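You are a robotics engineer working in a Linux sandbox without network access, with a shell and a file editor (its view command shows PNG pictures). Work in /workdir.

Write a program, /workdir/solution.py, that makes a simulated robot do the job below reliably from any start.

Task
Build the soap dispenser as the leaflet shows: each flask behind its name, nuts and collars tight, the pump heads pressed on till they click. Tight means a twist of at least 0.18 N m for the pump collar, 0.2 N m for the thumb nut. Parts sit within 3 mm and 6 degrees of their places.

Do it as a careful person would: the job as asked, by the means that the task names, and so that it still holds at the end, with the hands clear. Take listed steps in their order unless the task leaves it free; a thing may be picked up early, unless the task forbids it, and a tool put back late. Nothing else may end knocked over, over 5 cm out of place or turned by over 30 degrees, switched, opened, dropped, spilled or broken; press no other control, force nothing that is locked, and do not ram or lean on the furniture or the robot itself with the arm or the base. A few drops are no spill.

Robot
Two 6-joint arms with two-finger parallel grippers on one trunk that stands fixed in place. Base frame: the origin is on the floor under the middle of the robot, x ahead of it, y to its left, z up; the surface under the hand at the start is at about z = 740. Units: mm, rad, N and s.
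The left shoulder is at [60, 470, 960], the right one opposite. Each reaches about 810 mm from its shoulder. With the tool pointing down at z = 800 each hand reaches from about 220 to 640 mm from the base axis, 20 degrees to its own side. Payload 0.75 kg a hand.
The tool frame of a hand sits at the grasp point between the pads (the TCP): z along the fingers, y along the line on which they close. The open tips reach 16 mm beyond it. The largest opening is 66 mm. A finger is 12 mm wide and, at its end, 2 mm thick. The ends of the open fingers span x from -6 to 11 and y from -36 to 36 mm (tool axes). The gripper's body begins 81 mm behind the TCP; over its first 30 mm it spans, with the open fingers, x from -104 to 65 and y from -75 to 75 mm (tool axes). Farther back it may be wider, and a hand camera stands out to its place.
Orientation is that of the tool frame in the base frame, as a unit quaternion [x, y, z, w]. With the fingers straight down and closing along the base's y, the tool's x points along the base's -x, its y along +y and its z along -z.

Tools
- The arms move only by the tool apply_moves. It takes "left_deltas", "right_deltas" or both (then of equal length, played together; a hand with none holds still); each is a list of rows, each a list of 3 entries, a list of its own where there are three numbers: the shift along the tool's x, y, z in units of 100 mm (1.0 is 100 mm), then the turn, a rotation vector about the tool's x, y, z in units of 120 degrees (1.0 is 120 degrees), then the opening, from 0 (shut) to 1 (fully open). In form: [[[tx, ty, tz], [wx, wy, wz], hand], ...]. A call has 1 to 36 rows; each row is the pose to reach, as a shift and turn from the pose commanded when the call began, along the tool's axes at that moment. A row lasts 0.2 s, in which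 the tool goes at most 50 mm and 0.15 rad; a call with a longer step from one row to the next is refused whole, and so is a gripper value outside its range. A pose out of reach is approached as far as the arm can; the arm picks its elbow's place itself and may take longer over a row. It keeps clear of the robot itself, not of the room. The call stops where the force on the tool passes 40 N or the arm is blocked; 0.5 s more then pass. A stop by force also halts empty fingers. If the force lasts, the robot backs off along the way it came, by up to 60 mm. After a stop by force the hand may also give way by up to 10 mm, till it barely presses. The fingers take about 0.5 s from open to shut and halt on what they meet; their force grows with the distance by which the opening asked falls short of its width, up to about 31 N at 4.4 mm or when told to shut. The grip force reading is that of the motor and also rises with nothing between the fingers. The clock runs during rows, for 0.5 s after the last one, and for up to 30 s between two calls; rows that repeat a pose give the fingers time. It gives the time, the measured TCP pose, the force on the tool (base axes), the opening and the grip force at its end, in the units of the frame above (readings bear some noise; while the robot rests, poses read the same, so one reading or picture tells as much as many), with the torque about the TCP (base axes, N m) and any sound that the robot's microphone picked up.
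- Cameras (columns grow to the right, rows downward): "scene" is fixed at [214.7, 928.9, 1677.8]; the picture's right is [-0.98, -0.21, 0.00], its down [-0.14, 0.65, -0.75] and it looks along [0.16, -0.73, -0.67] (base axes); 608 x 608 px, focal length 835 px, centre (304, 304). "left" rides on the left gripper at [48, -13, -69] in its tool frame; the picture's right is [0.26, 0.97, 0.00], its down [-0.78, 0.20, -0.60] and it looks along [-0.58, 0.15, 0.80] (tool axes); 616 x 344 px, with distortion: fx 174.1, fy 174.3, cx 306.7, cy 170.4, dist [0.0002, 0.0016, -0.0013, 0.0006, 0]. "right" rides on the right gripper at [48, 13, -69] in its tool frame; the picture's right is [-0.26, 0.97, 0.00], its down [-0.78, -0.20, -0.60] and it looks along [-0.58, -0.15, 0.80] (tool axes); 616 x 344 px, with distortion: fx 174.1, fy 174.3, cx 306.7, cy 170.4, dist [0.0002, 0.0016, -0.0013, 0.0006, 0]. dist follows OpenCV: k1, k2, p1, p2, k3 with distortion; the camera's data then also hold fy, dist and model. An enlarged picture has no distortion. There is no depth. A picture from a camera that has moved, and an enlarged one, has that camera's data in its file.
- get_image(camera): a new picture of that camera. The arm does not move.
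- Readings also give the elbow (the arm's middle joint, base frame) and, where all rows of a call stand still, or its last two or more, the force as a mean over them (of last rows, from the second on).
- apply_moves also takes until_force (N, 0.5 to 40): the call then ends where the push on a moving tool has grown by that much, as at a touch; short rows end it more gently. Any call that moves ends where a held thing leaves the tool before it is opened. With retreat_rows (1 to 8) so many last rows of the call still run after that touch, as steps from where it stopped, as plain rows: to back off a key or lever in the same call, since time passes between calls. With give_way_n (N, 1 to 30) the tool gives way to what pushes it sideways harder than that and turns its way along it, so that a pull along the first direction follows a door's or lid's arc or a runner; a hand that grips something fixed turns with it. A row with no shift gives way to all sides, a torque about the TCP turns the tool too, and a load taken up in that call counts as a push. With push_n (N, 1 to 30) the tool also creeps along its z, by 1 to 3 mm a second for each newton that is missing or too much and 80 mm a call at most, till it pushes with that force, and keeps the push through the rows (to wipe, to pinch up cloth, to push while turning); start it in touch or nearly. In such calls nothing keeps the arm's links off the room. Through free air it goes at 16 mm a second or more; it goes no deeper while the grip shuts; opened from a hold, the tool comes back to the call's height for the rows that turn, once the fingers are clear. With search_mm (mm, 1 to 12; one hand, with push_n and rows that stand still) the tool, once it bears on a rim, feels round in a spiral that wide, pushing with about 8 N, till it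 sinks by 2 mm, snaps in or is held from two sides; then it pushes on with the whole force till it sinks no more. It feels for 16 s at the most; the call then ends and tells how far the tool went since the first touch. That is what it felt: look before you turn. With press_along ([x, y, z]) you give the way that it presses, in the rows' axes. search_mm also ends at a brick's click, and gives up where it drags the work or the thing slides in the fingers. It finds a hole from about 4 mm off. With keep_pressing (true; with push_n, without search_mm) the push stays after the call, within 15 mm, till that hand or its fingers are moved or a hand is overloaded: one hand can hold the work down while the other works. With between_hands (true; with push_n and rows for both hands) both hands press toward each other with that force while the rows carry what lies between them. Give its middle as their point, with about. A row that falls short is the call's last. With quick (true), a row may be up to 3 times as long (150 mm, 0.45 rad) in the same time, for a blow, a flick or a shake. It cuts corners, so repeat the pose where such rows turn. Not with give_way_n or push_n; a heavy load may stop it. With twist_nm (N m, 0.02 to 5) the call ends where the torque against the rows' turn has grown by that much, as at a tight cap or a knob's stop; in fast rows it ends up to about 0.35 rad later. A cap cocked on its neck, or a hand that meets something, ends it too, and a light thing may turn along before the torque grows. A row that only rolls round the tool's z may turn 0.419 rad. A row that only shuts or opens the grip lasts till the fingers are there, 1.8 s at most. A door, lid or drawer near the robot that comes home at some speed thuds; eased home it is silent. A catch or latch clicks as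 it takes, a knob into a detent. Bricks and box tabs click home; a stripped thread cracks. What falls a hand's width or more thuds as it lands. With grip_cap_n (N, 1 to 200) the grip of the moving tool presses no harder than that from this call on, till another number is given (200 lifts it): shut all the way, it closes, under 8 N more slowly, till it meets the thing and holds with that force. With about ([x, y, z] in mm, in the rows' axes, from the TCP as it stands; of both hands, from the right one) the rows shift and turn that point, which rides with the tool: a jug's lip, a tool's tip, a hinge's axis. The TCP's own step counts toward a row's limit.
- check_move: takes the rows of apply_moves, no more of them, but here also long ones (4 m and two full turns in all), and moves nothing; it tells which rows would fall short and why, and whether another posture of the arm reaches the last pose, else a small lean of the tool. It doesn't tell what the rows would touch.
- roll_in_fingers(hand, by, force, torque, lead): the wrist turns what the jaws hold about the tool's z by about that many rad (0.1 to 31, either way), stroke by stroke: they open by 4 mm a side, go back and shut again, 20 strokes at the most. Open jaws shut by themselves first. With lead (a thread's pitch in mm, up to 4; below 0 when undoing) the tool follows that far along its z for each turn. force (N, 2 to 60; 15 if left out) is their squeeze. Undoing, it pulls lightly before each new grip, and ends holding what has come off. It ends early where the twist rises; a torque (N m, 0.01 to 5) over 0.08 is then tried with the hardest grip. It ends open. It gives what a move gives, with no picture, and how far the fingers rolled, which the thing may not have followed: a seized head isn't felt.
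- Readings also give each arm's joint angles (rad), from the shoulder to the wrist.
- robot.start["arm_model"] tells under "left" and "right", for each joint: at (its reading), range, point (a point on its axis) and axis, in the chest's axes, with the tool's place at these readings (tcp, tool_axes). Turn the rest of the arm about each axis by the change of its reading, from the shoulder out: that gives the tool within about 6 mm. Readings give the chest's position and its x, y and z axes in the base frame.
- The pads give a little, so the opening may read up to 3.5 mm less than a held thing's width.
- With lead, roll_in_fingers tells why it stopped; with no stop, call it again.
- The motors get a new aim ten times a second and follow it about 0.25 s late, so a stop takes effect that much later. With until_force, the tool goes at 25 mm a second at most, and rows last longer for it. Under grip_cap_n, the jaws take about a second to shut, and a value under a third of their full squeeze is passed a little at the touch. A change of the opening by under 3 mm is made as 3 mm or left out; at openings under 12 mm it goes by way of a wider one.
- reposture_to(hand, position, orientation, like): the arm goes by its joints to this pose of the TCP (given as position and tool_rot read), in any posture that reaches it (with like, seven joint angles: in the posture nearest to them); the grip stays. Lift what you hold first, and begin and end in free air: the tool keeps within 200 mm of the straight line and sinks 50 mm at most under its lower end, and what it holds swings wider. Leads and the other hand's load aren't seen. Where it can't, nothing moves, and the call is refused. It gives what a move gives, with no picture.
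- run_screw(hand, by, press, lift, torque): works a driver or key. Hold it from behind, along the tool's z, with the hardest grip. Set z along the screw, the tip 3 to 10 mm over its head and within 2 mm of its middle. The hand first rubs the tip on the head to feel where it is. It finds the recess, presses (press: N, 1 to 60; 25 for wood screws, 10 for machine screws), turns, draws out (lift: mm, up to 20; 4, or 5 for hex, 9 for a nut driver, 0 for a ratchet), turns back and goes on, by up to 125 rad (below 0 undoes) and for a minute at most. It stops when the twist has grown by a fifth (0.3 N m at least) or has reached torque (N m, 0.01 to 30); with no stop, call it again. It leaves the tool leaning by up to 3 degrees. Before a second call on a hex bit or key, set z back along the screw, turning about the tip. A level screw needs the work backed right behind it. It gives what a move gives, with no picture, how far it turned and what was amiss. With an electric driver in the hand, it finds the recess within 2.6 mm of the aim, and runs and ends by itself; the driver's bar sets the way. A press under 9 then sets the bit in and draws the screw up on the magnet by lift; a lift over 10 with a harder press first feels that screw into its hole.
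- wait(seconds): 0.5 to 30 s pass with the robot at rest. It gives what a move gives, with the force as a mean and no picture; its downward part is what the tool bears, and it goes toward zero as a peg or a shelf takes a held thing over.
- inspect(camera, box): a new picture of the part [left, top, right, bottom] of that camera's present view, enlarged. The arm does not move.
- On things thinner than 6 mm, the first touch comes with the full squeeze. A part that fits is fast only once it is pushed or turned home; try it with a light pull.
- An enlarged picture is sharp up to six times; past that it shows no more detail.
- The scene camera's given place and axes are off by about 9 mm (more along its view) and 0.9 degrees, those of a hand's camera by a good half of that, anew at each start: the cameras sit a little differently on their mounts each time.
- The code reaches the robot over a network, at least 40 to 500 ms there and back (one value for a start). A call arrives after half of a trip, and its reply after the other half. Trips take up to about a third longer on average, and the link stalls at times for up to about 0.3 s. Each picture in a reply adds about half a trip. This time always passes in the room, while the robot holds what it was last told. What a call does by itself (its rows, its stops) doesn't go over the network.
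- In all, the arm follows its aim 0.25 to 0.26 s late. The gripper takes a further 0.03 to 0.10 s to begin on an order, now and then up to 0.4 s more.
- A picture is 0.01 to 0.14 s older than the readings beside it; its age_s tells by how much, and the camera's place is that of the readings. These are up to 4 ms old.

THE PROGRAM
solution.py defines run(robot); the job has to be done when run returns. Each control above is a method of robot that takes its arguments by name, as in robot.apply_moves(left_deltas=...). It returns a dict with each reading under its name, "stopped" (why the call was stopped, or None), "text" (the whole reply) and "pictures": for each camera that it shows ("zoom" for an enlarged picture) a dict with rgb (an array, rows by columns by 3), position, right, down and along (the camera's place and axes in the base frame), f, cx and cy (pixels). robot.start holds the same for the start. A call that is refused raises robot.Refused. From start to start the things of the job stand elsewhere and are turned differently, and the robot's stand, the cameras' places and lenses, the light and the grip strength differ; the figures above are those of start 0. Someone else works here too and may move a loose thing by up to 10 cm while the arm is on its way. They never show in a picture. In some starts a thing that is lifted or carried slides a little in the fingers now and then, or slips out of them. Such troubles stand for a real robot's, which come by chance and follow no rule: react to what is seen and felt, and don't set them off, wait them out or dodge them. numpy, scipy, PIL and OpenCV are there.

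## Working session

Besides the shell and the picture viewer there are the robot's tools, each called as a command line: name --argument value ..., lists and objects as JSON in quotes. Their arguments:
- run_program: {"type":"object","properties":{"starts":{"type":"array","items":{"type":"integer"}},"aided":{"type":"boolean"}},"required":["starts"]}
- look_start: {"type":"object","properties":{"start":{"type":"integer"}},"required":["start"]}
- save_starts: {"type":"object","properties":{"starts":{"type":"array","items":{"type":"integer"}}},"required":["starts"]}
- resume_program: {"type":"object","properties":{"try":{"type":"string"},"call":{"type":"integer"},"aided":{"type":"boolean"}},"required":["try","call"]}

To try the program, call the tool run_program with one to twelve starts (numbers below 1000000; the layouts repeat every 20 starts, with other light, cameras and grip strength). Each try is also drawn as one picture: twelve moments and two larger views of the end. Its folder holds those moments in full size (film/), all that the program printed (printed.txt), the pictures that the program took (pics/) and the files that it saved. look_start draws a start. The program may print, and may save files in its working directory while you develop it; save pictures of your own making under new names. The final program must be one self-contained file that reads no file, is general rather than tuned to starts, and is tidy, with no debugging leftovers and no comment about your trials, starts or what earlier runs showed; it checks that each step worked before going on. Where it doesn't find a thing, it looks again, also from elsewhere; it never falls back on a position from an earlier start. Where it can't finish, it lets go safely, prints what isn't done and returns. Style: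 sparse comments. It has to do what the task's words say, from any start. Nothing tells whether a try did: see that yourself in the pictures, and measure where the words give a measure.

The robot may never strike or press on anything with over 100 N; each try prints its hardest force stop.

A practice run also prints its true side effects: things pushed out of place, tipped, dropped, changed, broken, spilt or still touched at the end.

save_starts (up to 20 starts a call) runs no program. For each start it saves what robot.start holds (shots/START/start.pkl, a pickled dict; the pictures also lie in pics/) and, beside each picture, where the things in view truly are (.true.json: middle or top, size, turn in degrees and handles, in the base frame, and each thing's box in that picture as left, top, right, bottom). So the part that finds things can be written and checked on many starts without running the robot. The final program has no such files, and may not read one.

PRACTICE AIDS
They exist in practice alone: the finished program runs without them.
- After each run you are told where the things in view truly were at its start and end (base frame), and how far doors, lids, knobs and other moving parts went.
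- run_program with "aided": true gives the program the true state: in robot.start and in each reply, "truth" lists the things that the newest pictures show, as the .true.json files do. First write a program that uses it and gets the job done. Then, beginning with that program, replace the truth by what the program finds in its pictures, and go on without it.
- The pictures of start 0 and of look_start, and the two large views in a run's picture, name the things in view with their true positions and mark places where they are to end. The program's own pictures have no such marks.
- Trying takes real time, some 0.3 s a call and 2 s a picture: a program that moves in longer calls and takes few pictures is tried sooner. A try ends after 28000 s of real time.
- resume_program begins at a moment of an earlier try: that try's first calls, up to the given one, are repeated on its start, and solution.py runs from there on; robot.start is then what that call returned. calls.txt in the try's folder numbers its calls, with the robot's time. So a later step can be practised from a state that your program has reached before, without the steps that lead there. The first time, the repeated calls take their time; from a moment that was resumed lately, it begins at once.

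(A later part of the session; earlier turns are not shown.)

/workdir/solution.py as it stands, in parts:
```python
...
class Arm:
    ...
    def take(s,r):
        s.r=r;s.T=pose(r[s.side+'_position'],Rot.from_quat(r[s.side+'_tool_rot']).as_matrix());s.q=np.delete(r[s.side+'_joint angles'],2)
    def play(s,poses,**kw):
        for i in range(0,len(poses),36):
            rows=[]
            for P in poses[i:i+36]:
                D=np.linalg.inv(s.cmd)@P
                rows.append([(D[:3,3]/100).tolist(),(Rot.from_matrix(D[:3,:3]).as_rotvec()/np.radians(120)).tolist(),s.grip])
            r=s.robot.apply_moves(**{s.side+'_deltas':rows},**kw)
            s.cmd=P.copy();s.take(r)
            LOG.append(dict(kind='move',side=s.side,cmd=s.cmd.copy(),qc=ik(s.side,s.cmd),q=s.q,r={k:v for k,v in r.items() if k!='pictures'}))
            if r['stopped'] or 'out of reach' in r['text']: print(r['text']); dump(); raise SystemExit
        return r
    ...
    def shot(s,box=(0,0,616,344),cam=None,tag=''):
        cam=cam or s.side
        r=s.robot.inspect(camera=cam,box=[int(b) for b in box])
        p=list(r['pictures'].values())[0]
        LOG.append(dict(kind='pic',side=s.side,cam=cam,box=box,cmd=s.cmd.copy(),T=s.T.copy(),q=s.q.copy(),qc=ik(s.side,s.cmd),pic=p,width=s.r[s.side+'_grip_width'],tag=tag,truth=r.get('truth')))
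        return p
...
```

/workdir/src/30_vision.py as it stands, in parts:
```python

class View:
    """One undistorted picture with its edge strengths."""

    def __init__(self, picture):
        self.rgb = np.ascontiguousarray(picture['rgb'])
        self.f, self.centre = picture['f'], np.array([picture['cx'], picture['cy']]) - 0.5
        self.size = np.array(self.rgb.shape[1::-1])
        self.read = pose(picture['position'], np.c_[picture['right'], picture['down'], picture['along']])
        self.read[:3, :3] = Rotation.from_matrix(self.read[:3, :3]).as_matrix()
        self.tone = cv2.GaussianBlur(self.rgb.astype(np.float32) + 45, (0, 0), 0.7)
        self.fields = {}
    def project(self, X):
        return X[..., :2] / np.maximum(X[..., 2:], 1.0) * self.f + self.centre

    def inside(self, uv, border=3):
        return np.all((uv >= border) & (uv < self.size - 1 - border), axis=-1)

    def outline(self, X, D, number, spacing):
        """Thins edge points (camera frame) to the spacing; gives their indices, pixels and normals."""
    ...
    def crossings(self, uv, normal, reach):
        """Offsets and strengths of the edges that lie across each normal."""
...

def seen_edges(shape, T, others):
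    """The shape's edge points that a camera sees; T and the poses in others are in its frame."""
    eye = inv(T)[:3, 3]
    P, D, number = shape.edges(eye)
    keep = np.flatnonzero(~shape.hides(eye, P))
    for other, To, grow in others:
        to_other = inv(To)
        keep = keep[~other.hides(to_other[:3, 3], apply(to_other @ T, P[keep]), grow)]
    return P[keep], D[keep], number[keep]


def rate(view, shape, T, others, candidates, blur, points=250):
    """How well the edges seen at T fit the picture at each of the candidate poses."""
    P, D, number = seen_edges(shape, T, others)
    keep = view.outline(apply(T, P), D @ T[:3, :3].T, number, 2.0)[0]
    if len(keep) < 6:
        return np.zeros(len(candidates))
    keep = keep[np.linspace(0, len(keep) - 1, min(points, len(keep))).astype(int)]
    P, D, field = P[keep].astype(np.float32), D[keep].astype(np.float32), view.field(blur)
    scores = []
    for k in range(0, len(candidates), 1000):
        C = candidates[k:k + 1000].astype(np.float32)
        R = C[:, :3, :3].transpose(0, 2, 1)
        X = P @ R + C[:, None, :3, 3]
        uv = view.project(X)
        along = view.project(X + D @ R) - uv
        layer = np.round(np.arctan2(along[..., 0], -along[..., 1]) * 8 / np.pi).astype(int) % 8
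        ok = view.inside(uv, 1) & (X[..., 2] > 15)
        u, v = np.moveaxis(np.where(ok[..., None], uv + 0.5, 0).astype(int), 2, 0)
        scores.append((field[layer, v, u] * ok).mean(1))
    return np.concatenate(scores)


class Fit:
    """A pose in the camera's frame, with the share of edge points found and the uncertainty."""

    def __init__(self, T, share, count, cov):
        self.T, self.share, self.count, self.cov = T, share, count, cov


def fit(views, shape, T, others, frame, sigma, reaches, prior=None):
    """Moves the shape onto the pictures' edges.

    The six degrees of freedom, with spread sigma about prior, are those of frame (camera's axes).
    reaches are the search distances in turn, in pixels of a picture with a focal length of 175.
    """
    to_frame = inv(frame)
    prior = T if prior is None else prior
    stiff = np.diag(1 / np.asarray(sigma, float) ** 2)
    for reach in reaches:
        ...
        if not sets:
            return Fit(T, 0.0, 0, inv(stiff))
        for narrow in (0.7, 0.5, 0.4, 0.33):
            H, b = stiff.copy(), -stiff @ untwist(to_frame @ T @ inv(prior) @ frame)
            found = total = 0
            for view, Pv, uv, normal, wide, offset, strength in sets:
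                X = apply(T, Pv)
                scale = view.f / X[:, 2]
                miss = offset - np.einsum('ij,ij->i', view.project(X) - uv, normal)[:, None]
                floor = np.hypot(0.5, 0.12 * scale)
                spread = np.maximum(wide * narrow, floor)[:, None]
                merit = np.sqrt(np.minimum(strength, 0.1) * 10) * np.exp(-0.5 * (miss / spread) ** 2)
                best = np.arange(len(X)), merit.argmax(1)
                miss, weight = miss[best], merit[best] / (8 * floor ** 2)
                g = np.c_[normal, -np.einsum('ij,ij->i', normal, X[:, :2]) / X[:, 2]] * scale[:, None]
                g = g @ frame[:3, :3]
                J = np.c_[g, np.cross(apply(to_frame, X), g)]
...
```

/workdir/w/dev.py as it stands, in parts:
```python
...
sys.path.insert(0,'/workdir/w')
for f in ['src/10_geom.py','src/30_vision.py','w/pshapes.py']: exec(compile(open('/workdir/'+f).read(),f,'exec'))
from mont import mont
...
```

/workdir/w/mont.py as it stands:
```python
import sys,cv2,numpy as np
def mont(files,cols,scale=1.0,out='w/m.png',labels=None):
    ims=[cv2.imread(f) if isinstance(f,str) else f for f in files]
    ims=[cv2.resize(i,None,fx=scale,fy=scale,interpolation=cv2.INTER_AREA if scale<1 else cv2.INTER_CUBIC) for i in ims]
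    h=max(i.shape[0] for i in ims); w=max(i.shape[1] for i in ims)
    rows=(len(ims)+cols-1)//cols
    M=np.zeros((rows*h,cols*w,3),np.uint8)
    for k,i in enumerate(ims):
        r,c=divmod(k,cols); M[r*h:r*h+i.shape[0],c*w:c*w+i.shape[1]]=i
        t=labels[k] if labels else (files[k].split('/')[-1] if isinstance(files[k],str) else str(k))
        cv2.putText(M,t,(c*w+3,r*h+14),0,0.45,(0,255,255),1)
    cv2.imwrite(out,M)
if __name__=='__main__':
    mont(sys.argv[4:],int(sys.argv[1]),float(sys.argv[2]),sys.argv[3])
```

View /workdir/w/m.png

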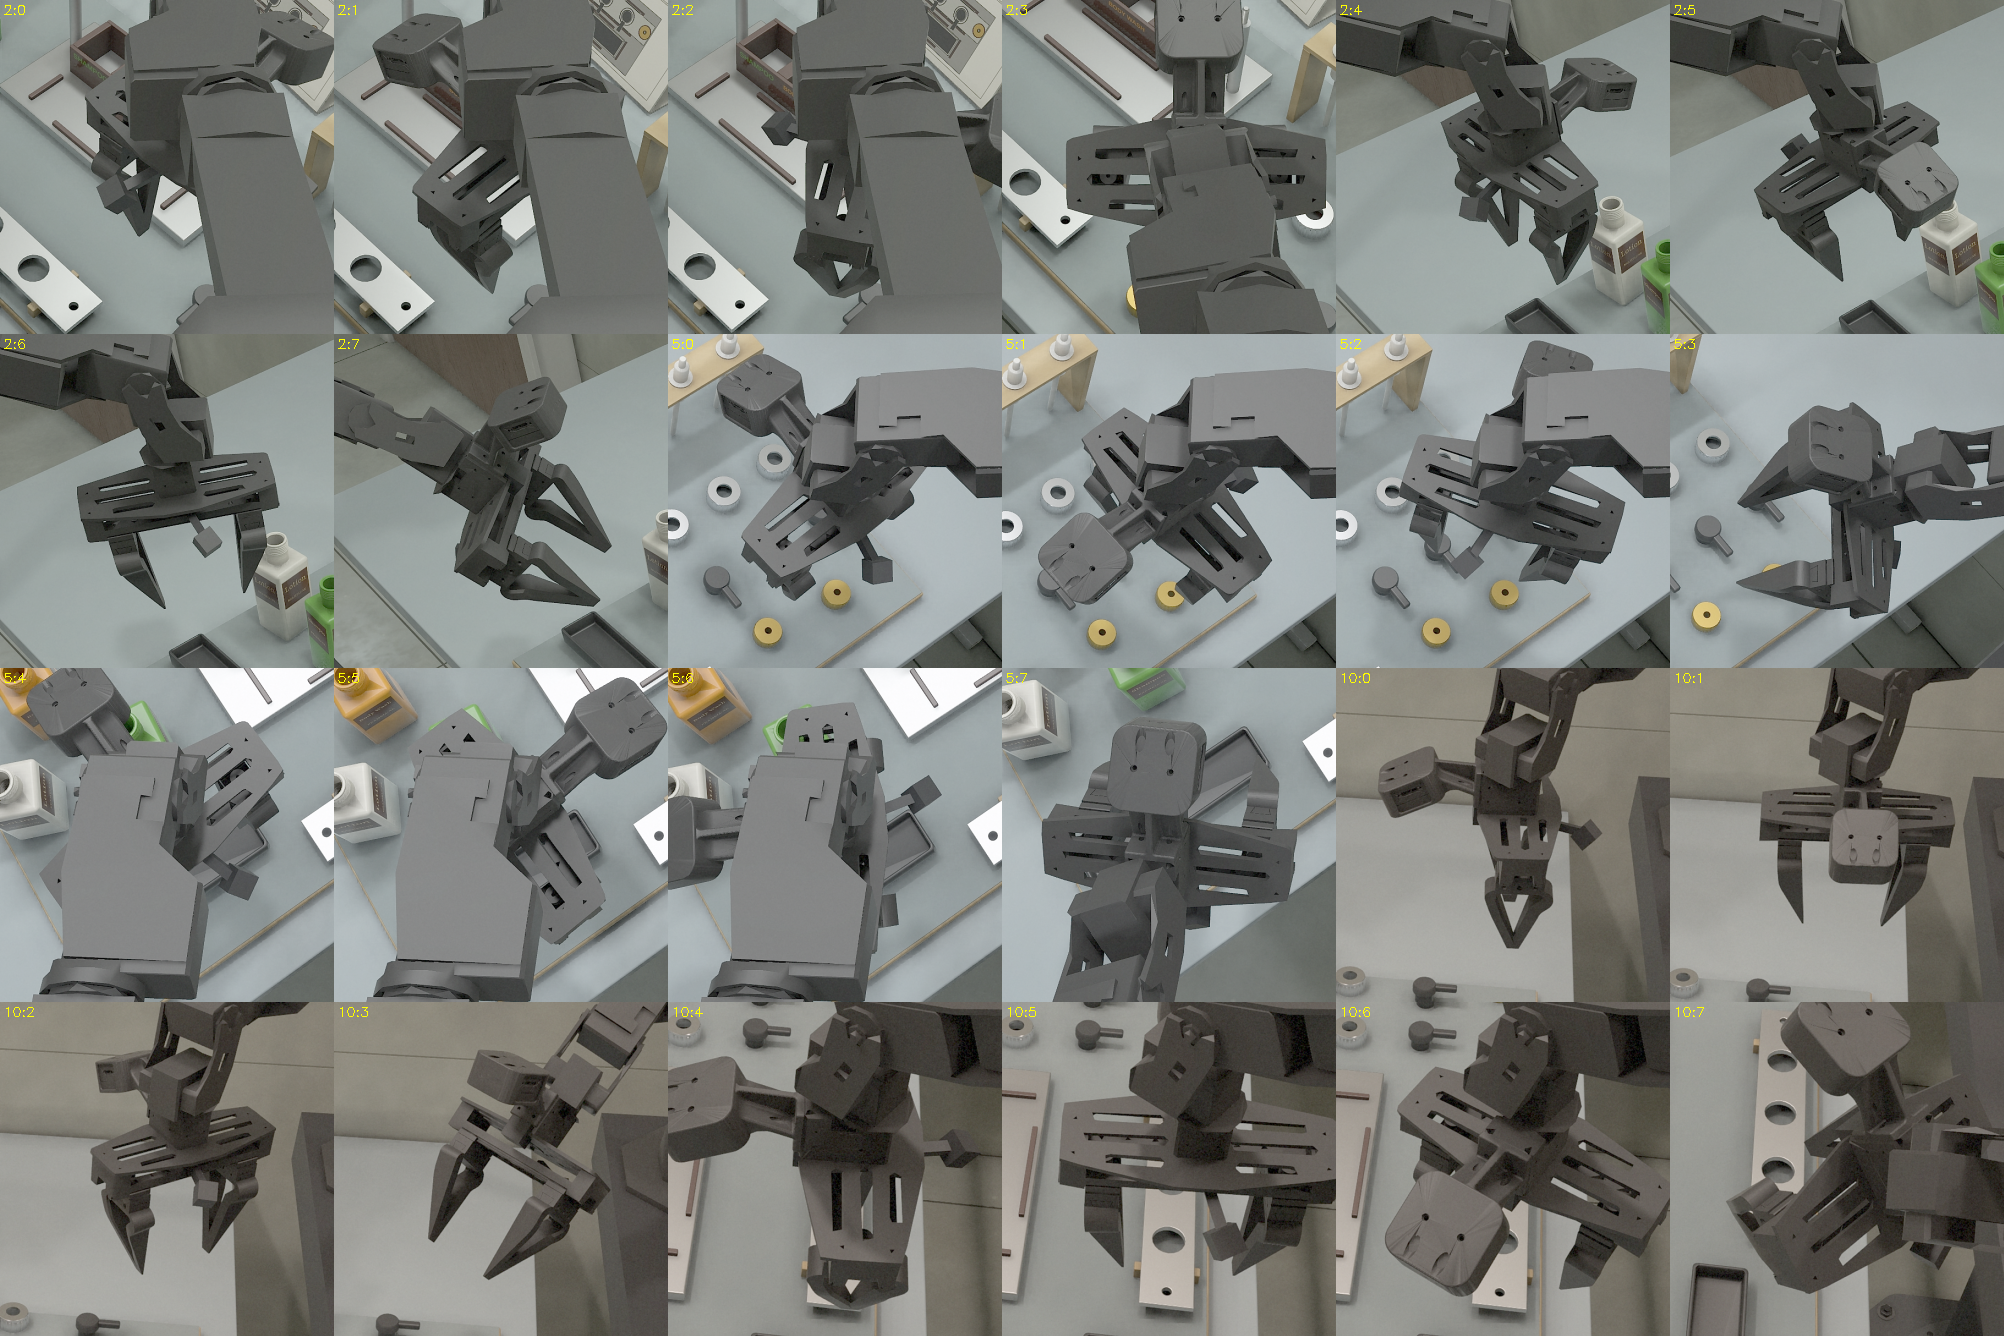

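```bash
cd /workdir && mkdir -p w/old && cp src/10_geom.py src/30_vision.py w/old/ && sed -i "s#\['src/10_geom.py','src/30_vision.py','w/pshapes.py'\]#['w/old/10_geom.py','w/old/30_vision.py','w/pshapes.py']#" w/dev.py && cat > src/10_geom.py <<'E'
"""Builds the soap dispenser. Lengths are in mm, angles in rad.

Poses are in the board's frame unless said otherwise: its origin lies on the floor under the middle
pocket, x points from the tray to the flasks, y to the left and z up.
"""
import cv2
import numpy as np
from scipy.spatial import ConvexHull
from scipy.spatial.transform import Rotation

rad, deg, norm, inv = np.radians, np.degrees, np.linalg.norm, np.linalg.inv
UP = np.array([0.0, 0.0, 1.0])


class Trouble(Exception):
    """A step did not work."""


# Poses

def rot(v):
    return Rotation.from_rotvec(v).as_matrix()


def rotvec(R):
    return Rotation.from_matrix(R).as_rotvec()


def rot_y(a):
    c, s = np.cos(a), np.sin(a)
    return np.array([[c, 0, s], [0, 1, 0], [-s, 0, c]])


def rot_z(a):
    c, s = np.cos(a), np.sin(a)
    return np.array([[c, -s, 0], [s, c, 0], [0, 0, 1]])


def pose(p=(0, 0, 0), R=np.eye(3)):
    T = np.eye(4)
    T[:3, :3], T[:3, 3] = R, p
    return T


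def upright(x, y, z, yaw=0.0):
    return pose((x, y, z), rot_z(yaw))


def raised(T, dz):
    return pose(dz * UP) @ T


def apply(T, P):
    return np.asarray(P, float) @ T[:3, :3].T + T[:3, 3]


def twist(x):
    x = np.array(x, float)
    T = np.tile(np.eye(4), x.shape[:-1] + (1, 1))
    T[..., :3, :3], T[..., :3, 3] = rot(x[..., 3:]), x[..., :3]
    return T


def untwist(T):
    return np.r_[T[:3, 3], rotvec(T[:3, :3])]


def about(point, motion):
    return pose(point) @ motion @ pose(-np.asarray(point, float))


def blend(A, B, s):
    turn = rot(s * rotvec(B[:3, :3] @ A[:3, :3].T))
    return pose(A[:3, 3] + s * (B[:3, 3] - A[:3, 3]), turn @ A[:3, :3])


def yaw_of(T):
    return np.arctan2(T[1, 0] - T[0, 1], T[0, 0] + T[1, 1])


def lean_of(T):
    return np.arccos(np.clip(T[2, 2], -1, 1))


def wrap(a, period=2 * np.pi):
    return (a + period / 2) % period - period / 2


def grid(*axes):
    return np.array(np.meshgrid(*axes, indexing='ij'), float).reshape(len(axes), -1).T


def span(reach, step):
    return np.arange(-int(reach / step), int(reach / step) + 1) * step


# Shapes

class Shape:
    """A rigid thing: convex solids that hide and collide, and the edges that a camera sees."""

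    def __init__(self, step):
        self.step = step
        self.solids, self.marks, self.cones = [], [], []

    def spread(self, length):
        n = max(2, int(length / self.step + 0.37))
        return (np.arange(n) + 0.5) / n

    def line(self, a, b):
        a, b = np.asarray(a, float), np.asarray(b, float)
        s = self.spread(norm(b - a))[:, None]
        self.marks.append((a + s * (b - a), np.tile((b - a) / len(s), (len(s), 1)), np.arange(len(s))))

    def frame(self, x0, x1, y0, y1, z, cut=0.0):
        for x in (x0, x1):
            self.line((x, y0 + cut, z), (x, y1 - cut, z))
        for y in (y0, y1):
            self.line((x0 + cut, y, z), (x1 - cut, y, z))

    def ring(self, r, z, x=0.0, y=0.0):
        a = 2 * np.pi * self.spread(max(2 * np.pi * r, 16 * self.step))
        c, s = r * np.cos(a), r * np.sin(a)
        steps = np.c_[-s, c, 0 * a] * 2 * np.pi / len(a)
        self.marks.append((np.c_[x + c, y + s, z + 0 * a], steps, np.arange(len(a))))

    def solid(self, corners):
        corners = np.asarray(corners, float)
        planes = np.unique(ConvexHull(corners).equations.round(5), axis=0)
        middle = (corners.min(0) + corners.max(0)) / 2
        self.solids.append((corners, planes, middle, norm(corners - middle, axis=1).max()))

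    def block(self, x0, x1, y0, y1, z0, z1):
        self.solid(grid((x0, x1), (y0, y1), (z0, z1)))

    def box(self, x0, x1, y0, y1, z0, z1, solid=True):
        if solid:
            self.block(x0, x1, y0, y1, z0, z1)
        self.frame(x0, x1, y0, y1, z0)
        self.frame(x0, x1, y0, y1, z1)
        if z1 - z0 > 9:
            for x, y in grid((x0, x1), (y0, y1)):
                self.line((x, y, z0), (x, y, z1))

    def cone(self, r0, z0, r1, z1, x=0.0, y=0.0, solid=True, outline=True):
        if outline:
            self.cones.append((r0, z0, r1, z1, x, y, self.spread(z1 - z0)))
        if solid:
            a = np.arange(16) * np.pi / 8
            self.solid(np.vstack([np.c_[x + r * np.cos(a), y + r * np.sin(a), z + 0 * a]
                                  for r, z in ((r0, z0), (r1, z1))]))

    def corners(self):
        return np.vstack([solid[0] for solid in self.solids])

    def edges(self, eye):
        """Edge points, the step along the edge at each, and each point's number on its edge."""
        marks = list(self.marks)
        for r0, z0, r1, z1, x, y, s in self.cones:
            at_eye = r0 + (r1 - r0) * (eye[2] - z0) / (z1 - z0)
            cos = at_eye / max(np.hypot(eye[0] - x, eye[1] - y), 1e-6)
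            for side in (-1, 1) if abs(cos) < 0.95 else ():
                a = np.arctan2(eye[1] - y, eye[0] - x) + side * np.arccos(cos)
                p0 = np.array([x + r0 * np.cos(a), y + r0 * np.sin(a), z0])
                d = np.array([x + r1 * np.cos(a), y + r1 * np.sin(a), z1]) - p0
                marks.append((p0 + s[:, None] * d, np.tile(d / len(s), (len(s), 1)), np.arange(len(s))))
        return [np.concatenate(column) for column in zip(*marks)]

    def hides(self, eye, P, grow):
        hidden = np.zeros(len(P), bool)
        D = P - eye
        length = np.einsum('ij,ij->i', D, D)
        for _, planes, middle, radius in self.solids:
            off = np.clip(D @ (middle - eye) / length, 0, 1)[:, None] * D + eye - middle
            near = np.flatnonzero((np.einsum('ij,ij->i', off, off) < (radius + grow + 1) ** 2) & ~hidden)
            if len(near):
                slope = D[near] @ planes[:, :3].T
                slope[np.abs(slope) < 1e-9] = 1e-9
                t = (grow - planes[:, 3] - planes[:, :3] @ eye) / slope
                hidden[near] = np.where(slope < 0, t, 0).max(1).clip(0) < np.where(slope > 0, t, 1).min(1).clip(None, 1)
        return hidden

    def skin(self, step):
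        """Points spread over the solids' faces."""
        points = []
        for corners, *_ in self.solids:
            for a, b, c in corners[ConvexHull(corners).simplices]:
                n = int(max(norm(b - a), norm(c - a), norm(c - b)) / step * 2) + 2
                uv = grid(*[np.linspace(0, 1, n)] * 2)
                points.append(a + uv[uv.sum(1) < 1.001] @ [b - a, c - a])
        points = np.vstack([self.corners()] + points)
        return points[np.unique(np.round(points / step), axis=0, return_index=True)[1]]


class Group:
    """Several shapes, each with its pose, seen as one."""

    def __init__(self, members):
        self.members = [(shape, T, inv(T)) for shape, T in members]

    def edges(self, eye):
        marks = []
        for shape, T, back in self.members:
            P, D, number = shape.edges(apply(back, eye))
            marks.append((apply(T, P), D @ T[:3, :3].T, number))
        return [np.concatenate(column) for column in zip(*marks)]

    def hides(self, eye, P, grow):
        hidden = np.zeros(len(P), bool)
        for shape, _, back in self.members:
            hidden[~hidden] = shape.hides(apply(back, eye), apply(back, P[~hidden]), grow)
        return hidden
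E
cat > src/20_parts.py <<'E'


BOARD_TOP, PLATE_TOP, CRADLE_TOP, POST_TOP, STUD_TOP, NECK_TOP = 752.0, 764.0, 799.3, 854.1, 872.1, 878.0
POCKETS, STUDS, TRAY_X = (60.0, 0.0, -60.0), (110.1, -110.1), -59.05
YOKE_REST = upright(-205.3, 0, 764)
RACK_PLACES = [upright(34.9, y, 753.7) for y in (-190.3, -245.4, -300.4)]


def base_shape():
    s = Shape(2.0)
    s.box(-89.4, 38.4, -124.1, 124.1, BOARD_TOP, PLATE_TOP)
    for rail in ((-86.05, -81.3, -49.75, 49.75), (-36.8, -32.2, -49.75, 49.75),
                 (-80.0, -38.2, 86.3, 90.9), (-80.0, -38.2, -90.9, -86.3)):
        s.box(*rail, PLATE_TOP, 768.3)
    s.box(-26.5, 26.5, -89.9, 89.9, PLATE_TOP, CRADLE_TOP, solid=False)
    for m in (-1, 1):
        s.block(m * 23.05, m * 26.5, -89.9, 89.9, PLATE_TOP, CRADLE_TOP)
        s.block(-26.5, 26.5, m * 23.05, m * 36.95, PLATE_TOP, CRADLE_TOP)
        s.block(-26.5, 26.5, m * 83.05, m * 89.9, PLATE_TOP, CRADLE_TOP)
    for y in POCKETS:
        for z in (PLATE_TOP, CRADLE_TOP):
            s.frame(-23.05, 23.05, y - 23.05, y + 23.05, z)
    for y in STUDS:
        s.cone(5.97, PLATE_TOP, 5.97, POST_TOP, 0, y)
        s.cone(2.97, POST_TOP, 2.97, STUD_TOP - 1.2, 0, y)
        for r, z in ((5.97, PLATE_TOP), (5.97, POST_TOP), (2.0, STUD_TOP)):
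            s.ring(r, z, 0, y)
    return s


def rack_shape():
    s = Shape(2.0)
    s.box(17.2, 52.7, -330.15, -160.5, 850.8, 855.4)
    for y in (-330.15, -168.0):
        s.box(17.2, 52.7, y, y + 7.5, BOARD_TOP, 850.8)
    return s


def yoke_shape():
    s = Shape(1.5)
    s.box(-20.7, 20.7, -122.8, 122.8, 0, 5)
    for y in POCKETS:
        s.ring(13.3, 5, 0, y)
    for y in STUDS:
        s.ring(3.9, 5, 0, y)
    return s


def knurled_shape(radius, rim, bore, height, chamfer):
    s = Shape(0.8)
    s.cone(radius, 1, radius, height - chamfer)
    s.cone(rim, 0, rim, height, outline=False)
    for r, z in ((rim, height), (bore, height), (radius, 0.5)):
        s.ring(r, z)
    return s


def head_shape():
    s = Shape(0.8)
    for cone in ((9.3, 0, 9.3, 12.9), (12.44, 12.9, 12.44, 19.8), (12.44, 19.8, 11.04, 22)):
        s.cone(*cone)
    for r, z in ((9.3, 0), (12.44, 12.9), (11.04, 22)):
        s.ring(r, z)
    s.box(-33.35, -10, -3.16, 3.16, 14.5, 20.6)
    return s


def insert_shape():
    s = Shape(1.0)
    for cone in ((2.87, 0, 2.87, 63.4), (2.87, 63.4, 7.87, 70.6), (7.87, 70.6, 7.87, 99.6),
                 (6.95, 101.7, 6.95, 118.9), (3.35, 119.6, 3.35, 130.3)):
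        s.cone(*cone)
    s.cone(11.3, 99.6, 11.3, 101.7, outline=False)
    for r, z in ((11.3, 99.6), (11.3, 101.7), (6.95, 101.7), (6.5, 119.6), (2.66, 131)):
        s.ring(r, z)
    return s


def flask_shape():
    s = Shape(1.5)
    s.solid(np.r_[grid((-21.8, 21.8), (-19, 19), (0, 88.5)), grid((-19, 19), (-21.8, 21.8), (0, 88.5))])
    for x, y in grid((-18.8, 18.8), (-18.8, 18.8)):
        s.cone(3, 3, 3, 85.5, x, y, solid=False)
    s.frame(-21.1, 21.1, -21.1, 21.1, 0.7, 3)
    s.frame(-20.9, 20.9, -20.9, 20.9, 88.5, 3)
    s.cone(12, 92, 12, 114)
    s.ring(11.45, 114)
    s.ring(9.84, 114)
    for side in range(4):
        label = grid([21.82], (-17.6, 17.6), (44.5, 78.8))[[0, 1, 3, 2]] @ rot_z(side * np.pi / 2)
        for k in range(4):
            s.line(label[k], label[k - 1])
    return s


def tray_shape():
    s = Shape(1.5)
    s.block(-20.6, 20.6, -84.7, 84.7, 1.1, 17.3)
    for z in (1.1, 17.3):
        s.frame(-20.6, 20.6, -84.7, 84.7, z, 3)
    for x, y in grid((-17.6, 17.6), (-81.7, 81.7)):
        s.cone(3, 2, 3, 15.4, x, y, solid=False)
    return s


def finger_shape(side):
    """The shut finger on one side, in the hand's frame: the tool's, but centred on the tips."""
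    def inner(x, z):
        return np.array([x, side * 0.1 * (16 - z), z])

    def outer(x, y, z):
        return np.array([x, side * y, z])

    s = Shape(0.8)
    front, back, tip = inner(5.74, 16), inner(-4.3, 16), outer(5.74, 1.68, 16)
    heel, knuckle, palm, window = inner(-28.6, -52), outer(16.24, 24.9, -37), inner(16.5, -39), inner(-0.5, -1.7)
    s.solid([front, back, tip, heel, knuckle, palm, outer(-4.3, 1.68, 16), outer(-28.6, 24.9, -52),
             inner(10, -60), outer(10, 26, -60)])
    root = (17, -39), (22, -50), (22, -58), (16, -68), (16, -85), (-25, -85), (-28, -55)
    s.solid([inner(x, z) for x, z in root] + [outer(x, 27, z) for x, z in root])
    for a, b, part in ((front, back, 1), (back, heel, 0.92), (tip, knuckle, 0.9), (front, palm, 0.9),
                       (window, inner(-18.6, -52), 1), (window, inner(6.04, -35), 1)):
        s.line(a, a + part * (b - a))
    return s


def palm_shape():
    s = Shape(1.0)
    s.block(-28, 26, -76, 76, -104, -80)
    s.block(-32, 26, -26, 26, -215, -104)
    s.block(-107, -32, -24, 24, -135, -92)
    s.solid([(x, y, z) for x, z in ((38, -75), (52, -63), (64, -78), (52, -90), (24, -92)) for y in (-23, 23)])
    return s


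BASE, RACK = base_shape(), rack_shape()
SHAPES = {'tray': tray_shape(), 'flask': flask_shape(), 'yoke': yoke_shape(), 'head': head_shape(),
          'insert': insert_shape(), 'nut': knurled_shape(13.17, 12.68, 3.23, 13, 1),
          'collar': knurled_shape(16.7, 15.86, 7.46, 16, 2)}
FINGERS = {side: finger_shape(side) for side in (-1, 1)}
FINGER_SKINS = {side: finger.skin(3.5) for side, finger in FINGERS.items()}
PALM_SKIN = palm_shape().skin(8.0)


def fingers(width):
    return Group([(finger, pose((0, side * width / 2, 0))) for side, finger in FINGERS.items()])


def hand_skin(width):
    return np.vstack([skin + (0, side * width / 2, 0) for side, skin in FINGER_SKINS.items()] + [PALM_SKIN])
E
python3 - <<'E'
s=open('/workdir/w/old/30_vision.py').read()
head=s[:s.index('def seen_edges')]
tail='''def seen_edges(shape, T, others):
    """The shape's edge points that a camera sees; T and the poses in others are in its frame."""
    eye = inv(T)[:3, 3]
    P, D, number = shape.edges(eye)
    keep = np.flatnonzero(~shape.hides(eye, P, -0.25))
    for other, place, grow in others:
        back = inv(place)
        keep = keep[~other.hides(back[:3, 3], apply(back @ T, P[keep]), grow)]
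    return P[keep], D[keep], number[keep]


def rate(view, shape, T, others, candidates, blur, points=250):
    """How well the edges seen at T fit the picture at each of the candidate poses."""
    P, D, number = seen_edges(shape, T, others)
    keep = view.outline(apply(T, P), D @ T[:3, :3].T, number, 2.0)[0]
    if len(keep) < 6:
        return np.zeros(len(candidates))
    keep = keep[np.linspace(0, len(keep) - 1, min(points, len(keep))).astype(int)]
    P, D, field = P[keep].astype(np.float32), D[keep].astype(np.float32), view.field(blur)
    scores = []
    for k in range(0, len(candidates), 1000):
        C = candidates[k:k + 1000].astype(np.float32)
        R = C[:, :3, :3].transpose(0, 2, 1)
        X = P @ R + C[:, None, :3, 3]
        uv = view.project(X)
        along = view.project(X + D @ R) - uv
        layer = np.round(np.arctan2(along[..., 0], -along[..., 1]) * 8 / np.pi).astype(int) % 8
        ok = view.inside(uv, 1) & (X[..., 2] > 15)
        u, v = np.moveaxis(np.where(ok[..., None], uv + 0.5, 0).astype(int), 2, 0)
        scores.append((field[layer, v, u] * ok).mean(1))
    return np.concatenate(scores)


class Fit:
    """A pose in the camera's frame, with the share and count of edge points found and the uncertainty."""

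    def __init__(self, T, share, count, cov):
        self.T, self.share, self.count, self.cov = T, share, count, cov


def fit(views, shape, T, others, frame, sigma, reaches, prior=None):
    """Moves the shape onto the pictures' edges.

    The six degrees of freedom, with spread sigma about prior, are those of frame.
    reaches are the search distances in turn, in pixels of the whole picture.
    """
    to_frame = inv(frame)
    prior = T if prior is None else prior
    stiff = np.diag(1 / np.asarray(sigma, float) ** 2)
    for turn, reach in enumerate(reaches):
        if turn % 3 == 0:
            P, D, number = seen_edges(shape, T, others)
        X = apply(T, P)
        sets, taken = [], np.zeros(len(P), bool)
        for view in sorted(views, key=lambda v: -v.f):
            keep, uv, normal = view.outline(X, D @ T[:3, :3].T, number, 4.0)
            fresh = ~taken[keep]
            taken |= view.inside(view.project(X), 8)
            if fresh.any():
                wide = max(reach * view.f / 175, 1.6)
                sets.append((view, P[keep[fresh]], uv[fresh], normal[fresh], wide,
                             *view.crossings(uv[fresh], normal[fresh], int(wide + 1.5))))
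        if not sets:
            return Fit(T, 0.0, 0, inv(stiff))
        for narrow in (0.7, 0.5, 0.4, 0.33):
            H, b = stiff.copy(), -stiff @ untwist(to_frame @ T @ inv(prior) @ frame)
            found = total = 0
            for view, points, uv, normal, wide, offset, strength in sets:
                X = apply(T, points)
                scale = view.f / X[:, 2]
                miss = offset - np.einsum('ij,ij->i', view.project(X) - uv, normal)[:, None]
                floor = np.hypot(0.5, 0.12 * scale)
                spread = np.maximum(wide * narrow, floor)[:, None]
                merit = np.sqrt(np.minimum(strength, 0.1) * 10) * np.exp(-0.5 * (miss / spread) ** 2)
                best = np.arange(len(X)), merit.argmax(1)
                miss, weight = miss[best], merit[best] / (8 * floor ** 2)
                g = np.c_[normal, -np.einsum('ij,ij->i', normal, X[:, :2]) / X[:, 2]] * scale[:, None]
                g = g @ frame[:3, :3]
                J = np.c_[g, np.cross(apply(to_frame, X), g)]
                H += J.T @ (J * weight[:, None])
                b += J.T @ (weight * miss)
                found += np.sum((weight > 0) & (np.abs(miss) < 2 * floor))
                total += len(X)
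            T = frame @ twist(np.linalg.solve(H, b)) @ to_frame @ T
    return Fit(T, found / total, found, inv(H))
'''
head=head.replace('\n\nclass View:','\n\n# Pictures\n\nclass View:',1)
open('/workdir/src/30_vision.py','w').write(head+tail)
E
cat > src/40_arm.py <<'E'


# Arms

UPPER_ARM, ELBOW_OFFSET, FOREARM, TOOL = 300.0, 59.55, 300.0, 199.75
LOW_LIMITS = np.array([-2.9, -1.6, 0.5, -2.8, 0.22, -2.9])
HIGH_LIMITS = np.array([2.9, 1.16, 2.7, 2.8, 2.1, 2.9])
HAND_IN_TOOL = twist([2.7, -0.1, 0.5, 0, rad(-0.35), 0])
FULL_WIDTH = 66.0
PIVOT = (0, 0, 800)


def aim(point, azimuth, tilt, anchor=(0, 0, 0)):
    """The hand with anchor at point, its fingers tilted from straight down toward azimuth."""
    return pose(point, rot_z(azimuth) @ rot_y(np.pi - tilt)) @ pose(-np.asarray(anchor, float))


class Chain:
    """An arm's kinematics in the robot's base frame."""

    def __init__(self, side):
        self.sign = 1 if side == 'right' else -1
        self.shoulder = np.array([60.0, -470.0 * self.sign, 960.0])

    def forward(self, q):
        R = rot_z(self.sign * q[0]) @ rot_y(q[1])
        wrist = self.shoulder + R @ (ELBOW_OFFSET, 0, UPPER_ARM) + R @ rot_y(q[2]) @ (0, 0, FOREARM)
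        R = R @ rot_y(q[2]) @ rot_z(self.sign * q[3]) @ rot_y(q[4]) @ rot_z(self.sign * q[5])
        return pose(wrist + TOOL * R[:, 2], R)

    def inverse(self, T):
        """The joints for one pose or many; a pose out of reach gives a straight elbow."""
        x, y, z = np.moveaxis(T[..., :3, 3] - TOOL * T[..., :3, 2] - self.shoulder, -1, 0)
        upper, slant = np.hypot(UPPER_ARM, ELBOW_OFFSET), np.arctan2(ELBOW_OFFSET, UPPER_ARM)
        bend = np.arccos(np.clip((x * x + y * y + z * z - upper ** 2 - FOREARM ** 2) / (2 * upper * FOREARM), -1, 1))
        waist = np.arctan2(y, x)
        lift = np.arctan2(np.hypot(x, y), z) - np.arctan2(FOREARM * np.sin(bend), upper + FOREARM * np.cos(bend))
        forearm = Rotation.from_euler('ZY', np.stack([waist, lift + bend], -1)).as_matrix()
        M = np.swapaxes(forearm, -1, -2) @ T[..., :3, :3]
        return np.stack([self.sign * waist, lift - slant, bend + slant,
                         self.sign * np.arctan2(M[..., 1, 2], M[..., 0, 2]), np.arccos(M[..., 2, 2].clip(-1, 1)),
                         self.sign * np.arctan2(M[..., 2, 1], -M[..., 2, 0])], -1)


class Calibration:
    """Kalman filter for where the hand truly is on the board, given the joint readings.

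    Its state: the board's pose, lasting joint offsets, and joint errors that hold only nearby.
    """
    NEARBY = rad([0.08, 0.1, 0.1, 0.25, 0.25, 0.25])

    def __init__(self, chain, board):
        self.chain, self.start, self.last = chain, inv(board), None
        self.state = np.zeros(18)
        self.cov = np.diag(np.r_[40, 40, 3, rad([0.4, 0.4, 6, 1.5, 1.5, 1.5, 2.5, 2.5, 2.5]), self.NEARBY] ** 2)

    def base(self, state):
        return about(PIVOT, twist(state[:6])) @ self.start

    def hand(self, q, state=None):
        state = self.state if state is None else state
        return self.base(state) @ self.chain.forward(q + state[6:12] + state[12:]) @ HAND_IN_TOOL

    def joints(self, H):
        return self.chain.inverse(inv(self.base(self.state)) @ H @ inv(HAND_IN_TOOL)) - self.state[6:12] - self.state[12:]

    def loosen(self, shift):
        """Allows for the board having slid."""
        self.cov[[0, 1, 5], [0, 1, 5]] += np.array([shift, shift, shift / 300]) ** 2

    def update(self, q, H, cov):
        """Takes in a seen hand pose, whose covariance is in the hand's frame."""
        kept = 0.0 if self.last is None else 0.9 * np.exp(-np.abs(q - self.last).max() / 0.5)
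        fade = np.r_[np.ones(12), np.full(6, kept)]
        before = self.state * fade
        P = self.cov * np.outer(fade, fade) + np.diag(np.r_[np.zeros(12), (1 - kept ** 2) * self.NEARBY ** 2])
        state, back = before, inv(H)
        for _ in range(3):
            miss = untwist(back @ self.hand(q, state))
            J = np.array([untwist(back @ self.hand(q, state + d)) - miss for d in 1e-5 * np.eye(18)]).T / 1e-5
            gain = P @ J.T @ inv(J @ P @ J.T + cov)
            state = before - gain @ (miss + J @ (before - state))
        self.state, self.cov, self.last = state, P - gain @ J @ P, q.copy()


class Arm:
    def __init__(self, robot, side):
        self.robot, self.side, self.chain = robot, side, Chain(side)
        self.note(robot.start)
        self.command, self.opening = self.q.copy(), FULL_WIDTH
        self.calibration = Calibration(self.chain, pose((520, 40, 0)))
        self.whole = View(robot.start['pictures'][side])
        self.mount = inv(self.chain.forward(self.q) @ HAND_IN_TOOL) @ self.whole.read

    def note(self, reply):
        self.reply = reply
        T = pose(reply[self.side + '_position'], Rotation.from_quat(reply[self.side + '_tool_rot']).as_matrix())
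        self.q = self.chain.inverse(T)
        self.width = reply[self.side + '_grip_width']

    @property
    def hand(self):
        return self.calibration.hand(self.q)

    @property
    def camera(self):
        return self.hand @ self.mount

    def play(self, path, **options):
        """Runs one row for each set of joints."""
        for k in range(0, len(path), 36):
            back = inv(self.chain.forward(self.command))
            steps = [untwist(back @ self.chain.forward(q)) for q in path[k:k + 36]]
            rows = [[list(s[:3] / 100), list(s[3:] / rad(120)), self.opening / FULL_WIDTH] for s in steps]
            self.note(self.robot.apply_moves(**{self.side + '_deltas': rows}, **options))
            self.command = np.array(path[k:k + 36][-1])
            if self.reply['stopped'] or 'out of reach' in self.reply['text']:
                raise Trouble(f'the {self.side} arm was stopped: {self.reply["text"]}')

    def move(self, waypoints, speed=40.0, turn=0.13):
        """Goes through the joint waypoints with at most this shift and turn a row."""
        fine = np.vstack([np.linspace(a, b, 12)[1:] for a, b in zip([self.command, *waypoints], waypoints)])
        fine = np.vstack([self.command, fine])
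        poses = [self.chain.forward(q) for q in fine]
        steps = np.array([untwist(inv(a) @ b) for a, b in zip(poses, poses[1:])])
        time = np.r_[0, np.cumsum(np.maximum(norm(steps[:, :3], axis=1) / speed, norm(steps[:, 3:], axis=1) / turn))]
        rows = np.linspace(0, time[-1], int(time[-1]) + 2)[1:]
        self.play(np.array([np.interp(rows, time, joint) for joint in fine.T]).T)

    def grip(self, opening, **options):
        self.opening = opening
        self.play([self.command], **options)

    def picture(self, points=None, margin=10.0):
        """The whole view, or the part of it that shows the points."""
        low, high = np.zeros(2), self.whole.size.astype(float)
        if points is not None:
            X = apply(inv(self.camera), points)
            uv, pad = self.whole.project(X), margin * self.whole.f / X[:, 2:].clip(40)
            a, b = np.clip((uv - pad).min(0), low, high), np.clip((uv + pad).max(0), low, high)
            size = np.maximum(b - a, (100, 56))
            low = np.clip((a + b - size) / 2, 0, high - size)
            high = low + size
        reply = self.robot.inspect(camera=self.side, box=[int(v) for v in np.r_[low, high]])
        self.note(reply)
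        return View(reply['pictures']['zoom'])
E
cat > w/lib.py <<'E'
# dev helpers on top of the program's sources
import sys,pickle,time,glob,os,json
sys.path.insert(0,'/workdir/w')
for f in sorted(glob.glob('/workdir/src/*.py')): exec(compile(open(f).read(),f,'exec'))
from mont import mont
np.set_printoptions(precision=2,suppress=True,linewidth=200)
def draw(view,items,others=(),gain=0.7):
    im=(255*(view.rgb[:,:,::-1]/255.)**gain).astype('uint8').copy()
    for k,(s,T) in enumerate(items):
        P,D,n=seen_edges(s,T,[(a,b,-.25) for a,b in items if a is not s or b is not T]+list(others))
        keep,uv,nn=view.outline(apply(T,P),D@T[:3,:3].T,n,4)
        for u,v in np.round(uv).astype(int): im[v,u]=(0,0,255);im[v,u+1]=(0,0,255)
    return im
def truth0(start):
    T={}
    for c in ['scene','left','right']:
        for t in json.load(open(f'/workdir/shots/{start%20}/pics/000_{c}.true.json'))['things']: T[(t['name'],tuple(t['centre']))]=t
    return list(T.values())
KIND={'locking yoke':'yoke','thumb nut':'nut','pump collar':'collar','pump head':'head','pump insert':'insert','drip tray':'tray'}
def board0(tr):
    y=[a for a in tr if a['name']=='locking yoke'][0]
    R=rot_z(rad(y['yaw']+90));return pose(np.array(y['centre'])*[1,1,0]+R@[205.3,0,0],R)
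def parts0(tr,B):
    return [(KIND.get(t['name'],'flask'),inv(B)@upright(t['centre'][0],t['centre'][1],t['foot_top_z'][0],rad(t['yaw']+90))@pose([10.6*(t['name']=='pump head'),0,0])) for t in tr]
E
cat > w/build.py <<'E'
import glob,sys
s=''.join(open(f).read() for f in sorted(glob.glob('/workdir/src/*.py')))
for f in sys.argv[1:]: s+='\n\n'+open(f).read()
open('/workdir/solution.py','w').write(s)
E
cat > w/e1.py <<'E'
import pickle
np.set_printoptions(precision=2,suppress=True,linewidth=200)
def run(robot):
    A=Arm(robot,'right');L=Arm(robot,'left');C=A.calibration
    L.move([L.calibration.joints(aim((-200,400,1050),0,0))])
    H0=aim((0,-30,960),rad(45),rad(40));q0=C.joints(H0);A.move([q0])
    err=lambda q:(A.chain.forward(A.q)-A.chain.forward(q))[:3,3]
    print('ramp: cmd, lag');
    c=0
    for d in [.2]*10+[-.2]*20+[.2]*14:
        c+=d;A.play([q0+rad(c)*np.array([.6,.7,1,1,1,1])]);print('%.1f'%c,deg(A.q-q0),A.reply['right_ft_force'],A.reply['right_wrist_torque'])
    rng=np.random.default_rng(1)
    print('plain')
    for t in range(4):
        q=C.joints(pose(rng.normal(size=3)*8)@H0);A.move([q]);s=''
        for i in range(7):
            s+=str(err(q).round(1));A.play([A.command+q-A.q])
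        print(s,deg(A.q-q))
    for amp,n in ((.5,6),(1,8)):
      print('dither',amp)
      for t in range(4):
        q=C.joints(pose(rng.normal(size=3)*8)@H0);A.move([q]);s=''
        for i in range(4):
            c=A.command+(q-A.q)*(i>0)
            A.play([c+rad(amp)*(-1)**k*(1-k/n)*np.array([.6,.9,1,1,1,1.3]) for k in range(n+1)]);s+=str(err(q).round(1))
        print(s,deg(A.q-q),deg(A.q-A.command))
    print('rest');
    for i in range(3): A.note(robot.wait(seconds=2));print(deg(A.q-A.command))
    for box in ([200,50,400,250],[250,20,350,320],[250,100,350,156]):
        p=robot.inspect(camera='right',box=box)['pictures']['zoom'];print(p['rgb'].shape,p['f'],p['cx'],p['cy'],p['along'],p.keys())
E
python3 w/build.py w/e1.py && python3 -c "
import time;t=time.time();exec(open('solution.py').read());print(time.time()-t,len(hand_skin(30)),len(PALM_SKIN))
c=Chain('left');q=np.array([.3,.2,1.2,.4,.9,-.5]);print(c.inverse(c.forward(q)),c.inverse(np.array([c.forward(q)]*2)))"
```

```text
0.3143434524536133 3404 1156
[ 0.3  0.2  1.2  0.4  0.9 -0.5] [[ 0.3  0.2  1.2  0.4  0.9 -0.5]
 [ 0.3  0.2  1.2  0.4  0.9 -0.5]]
```

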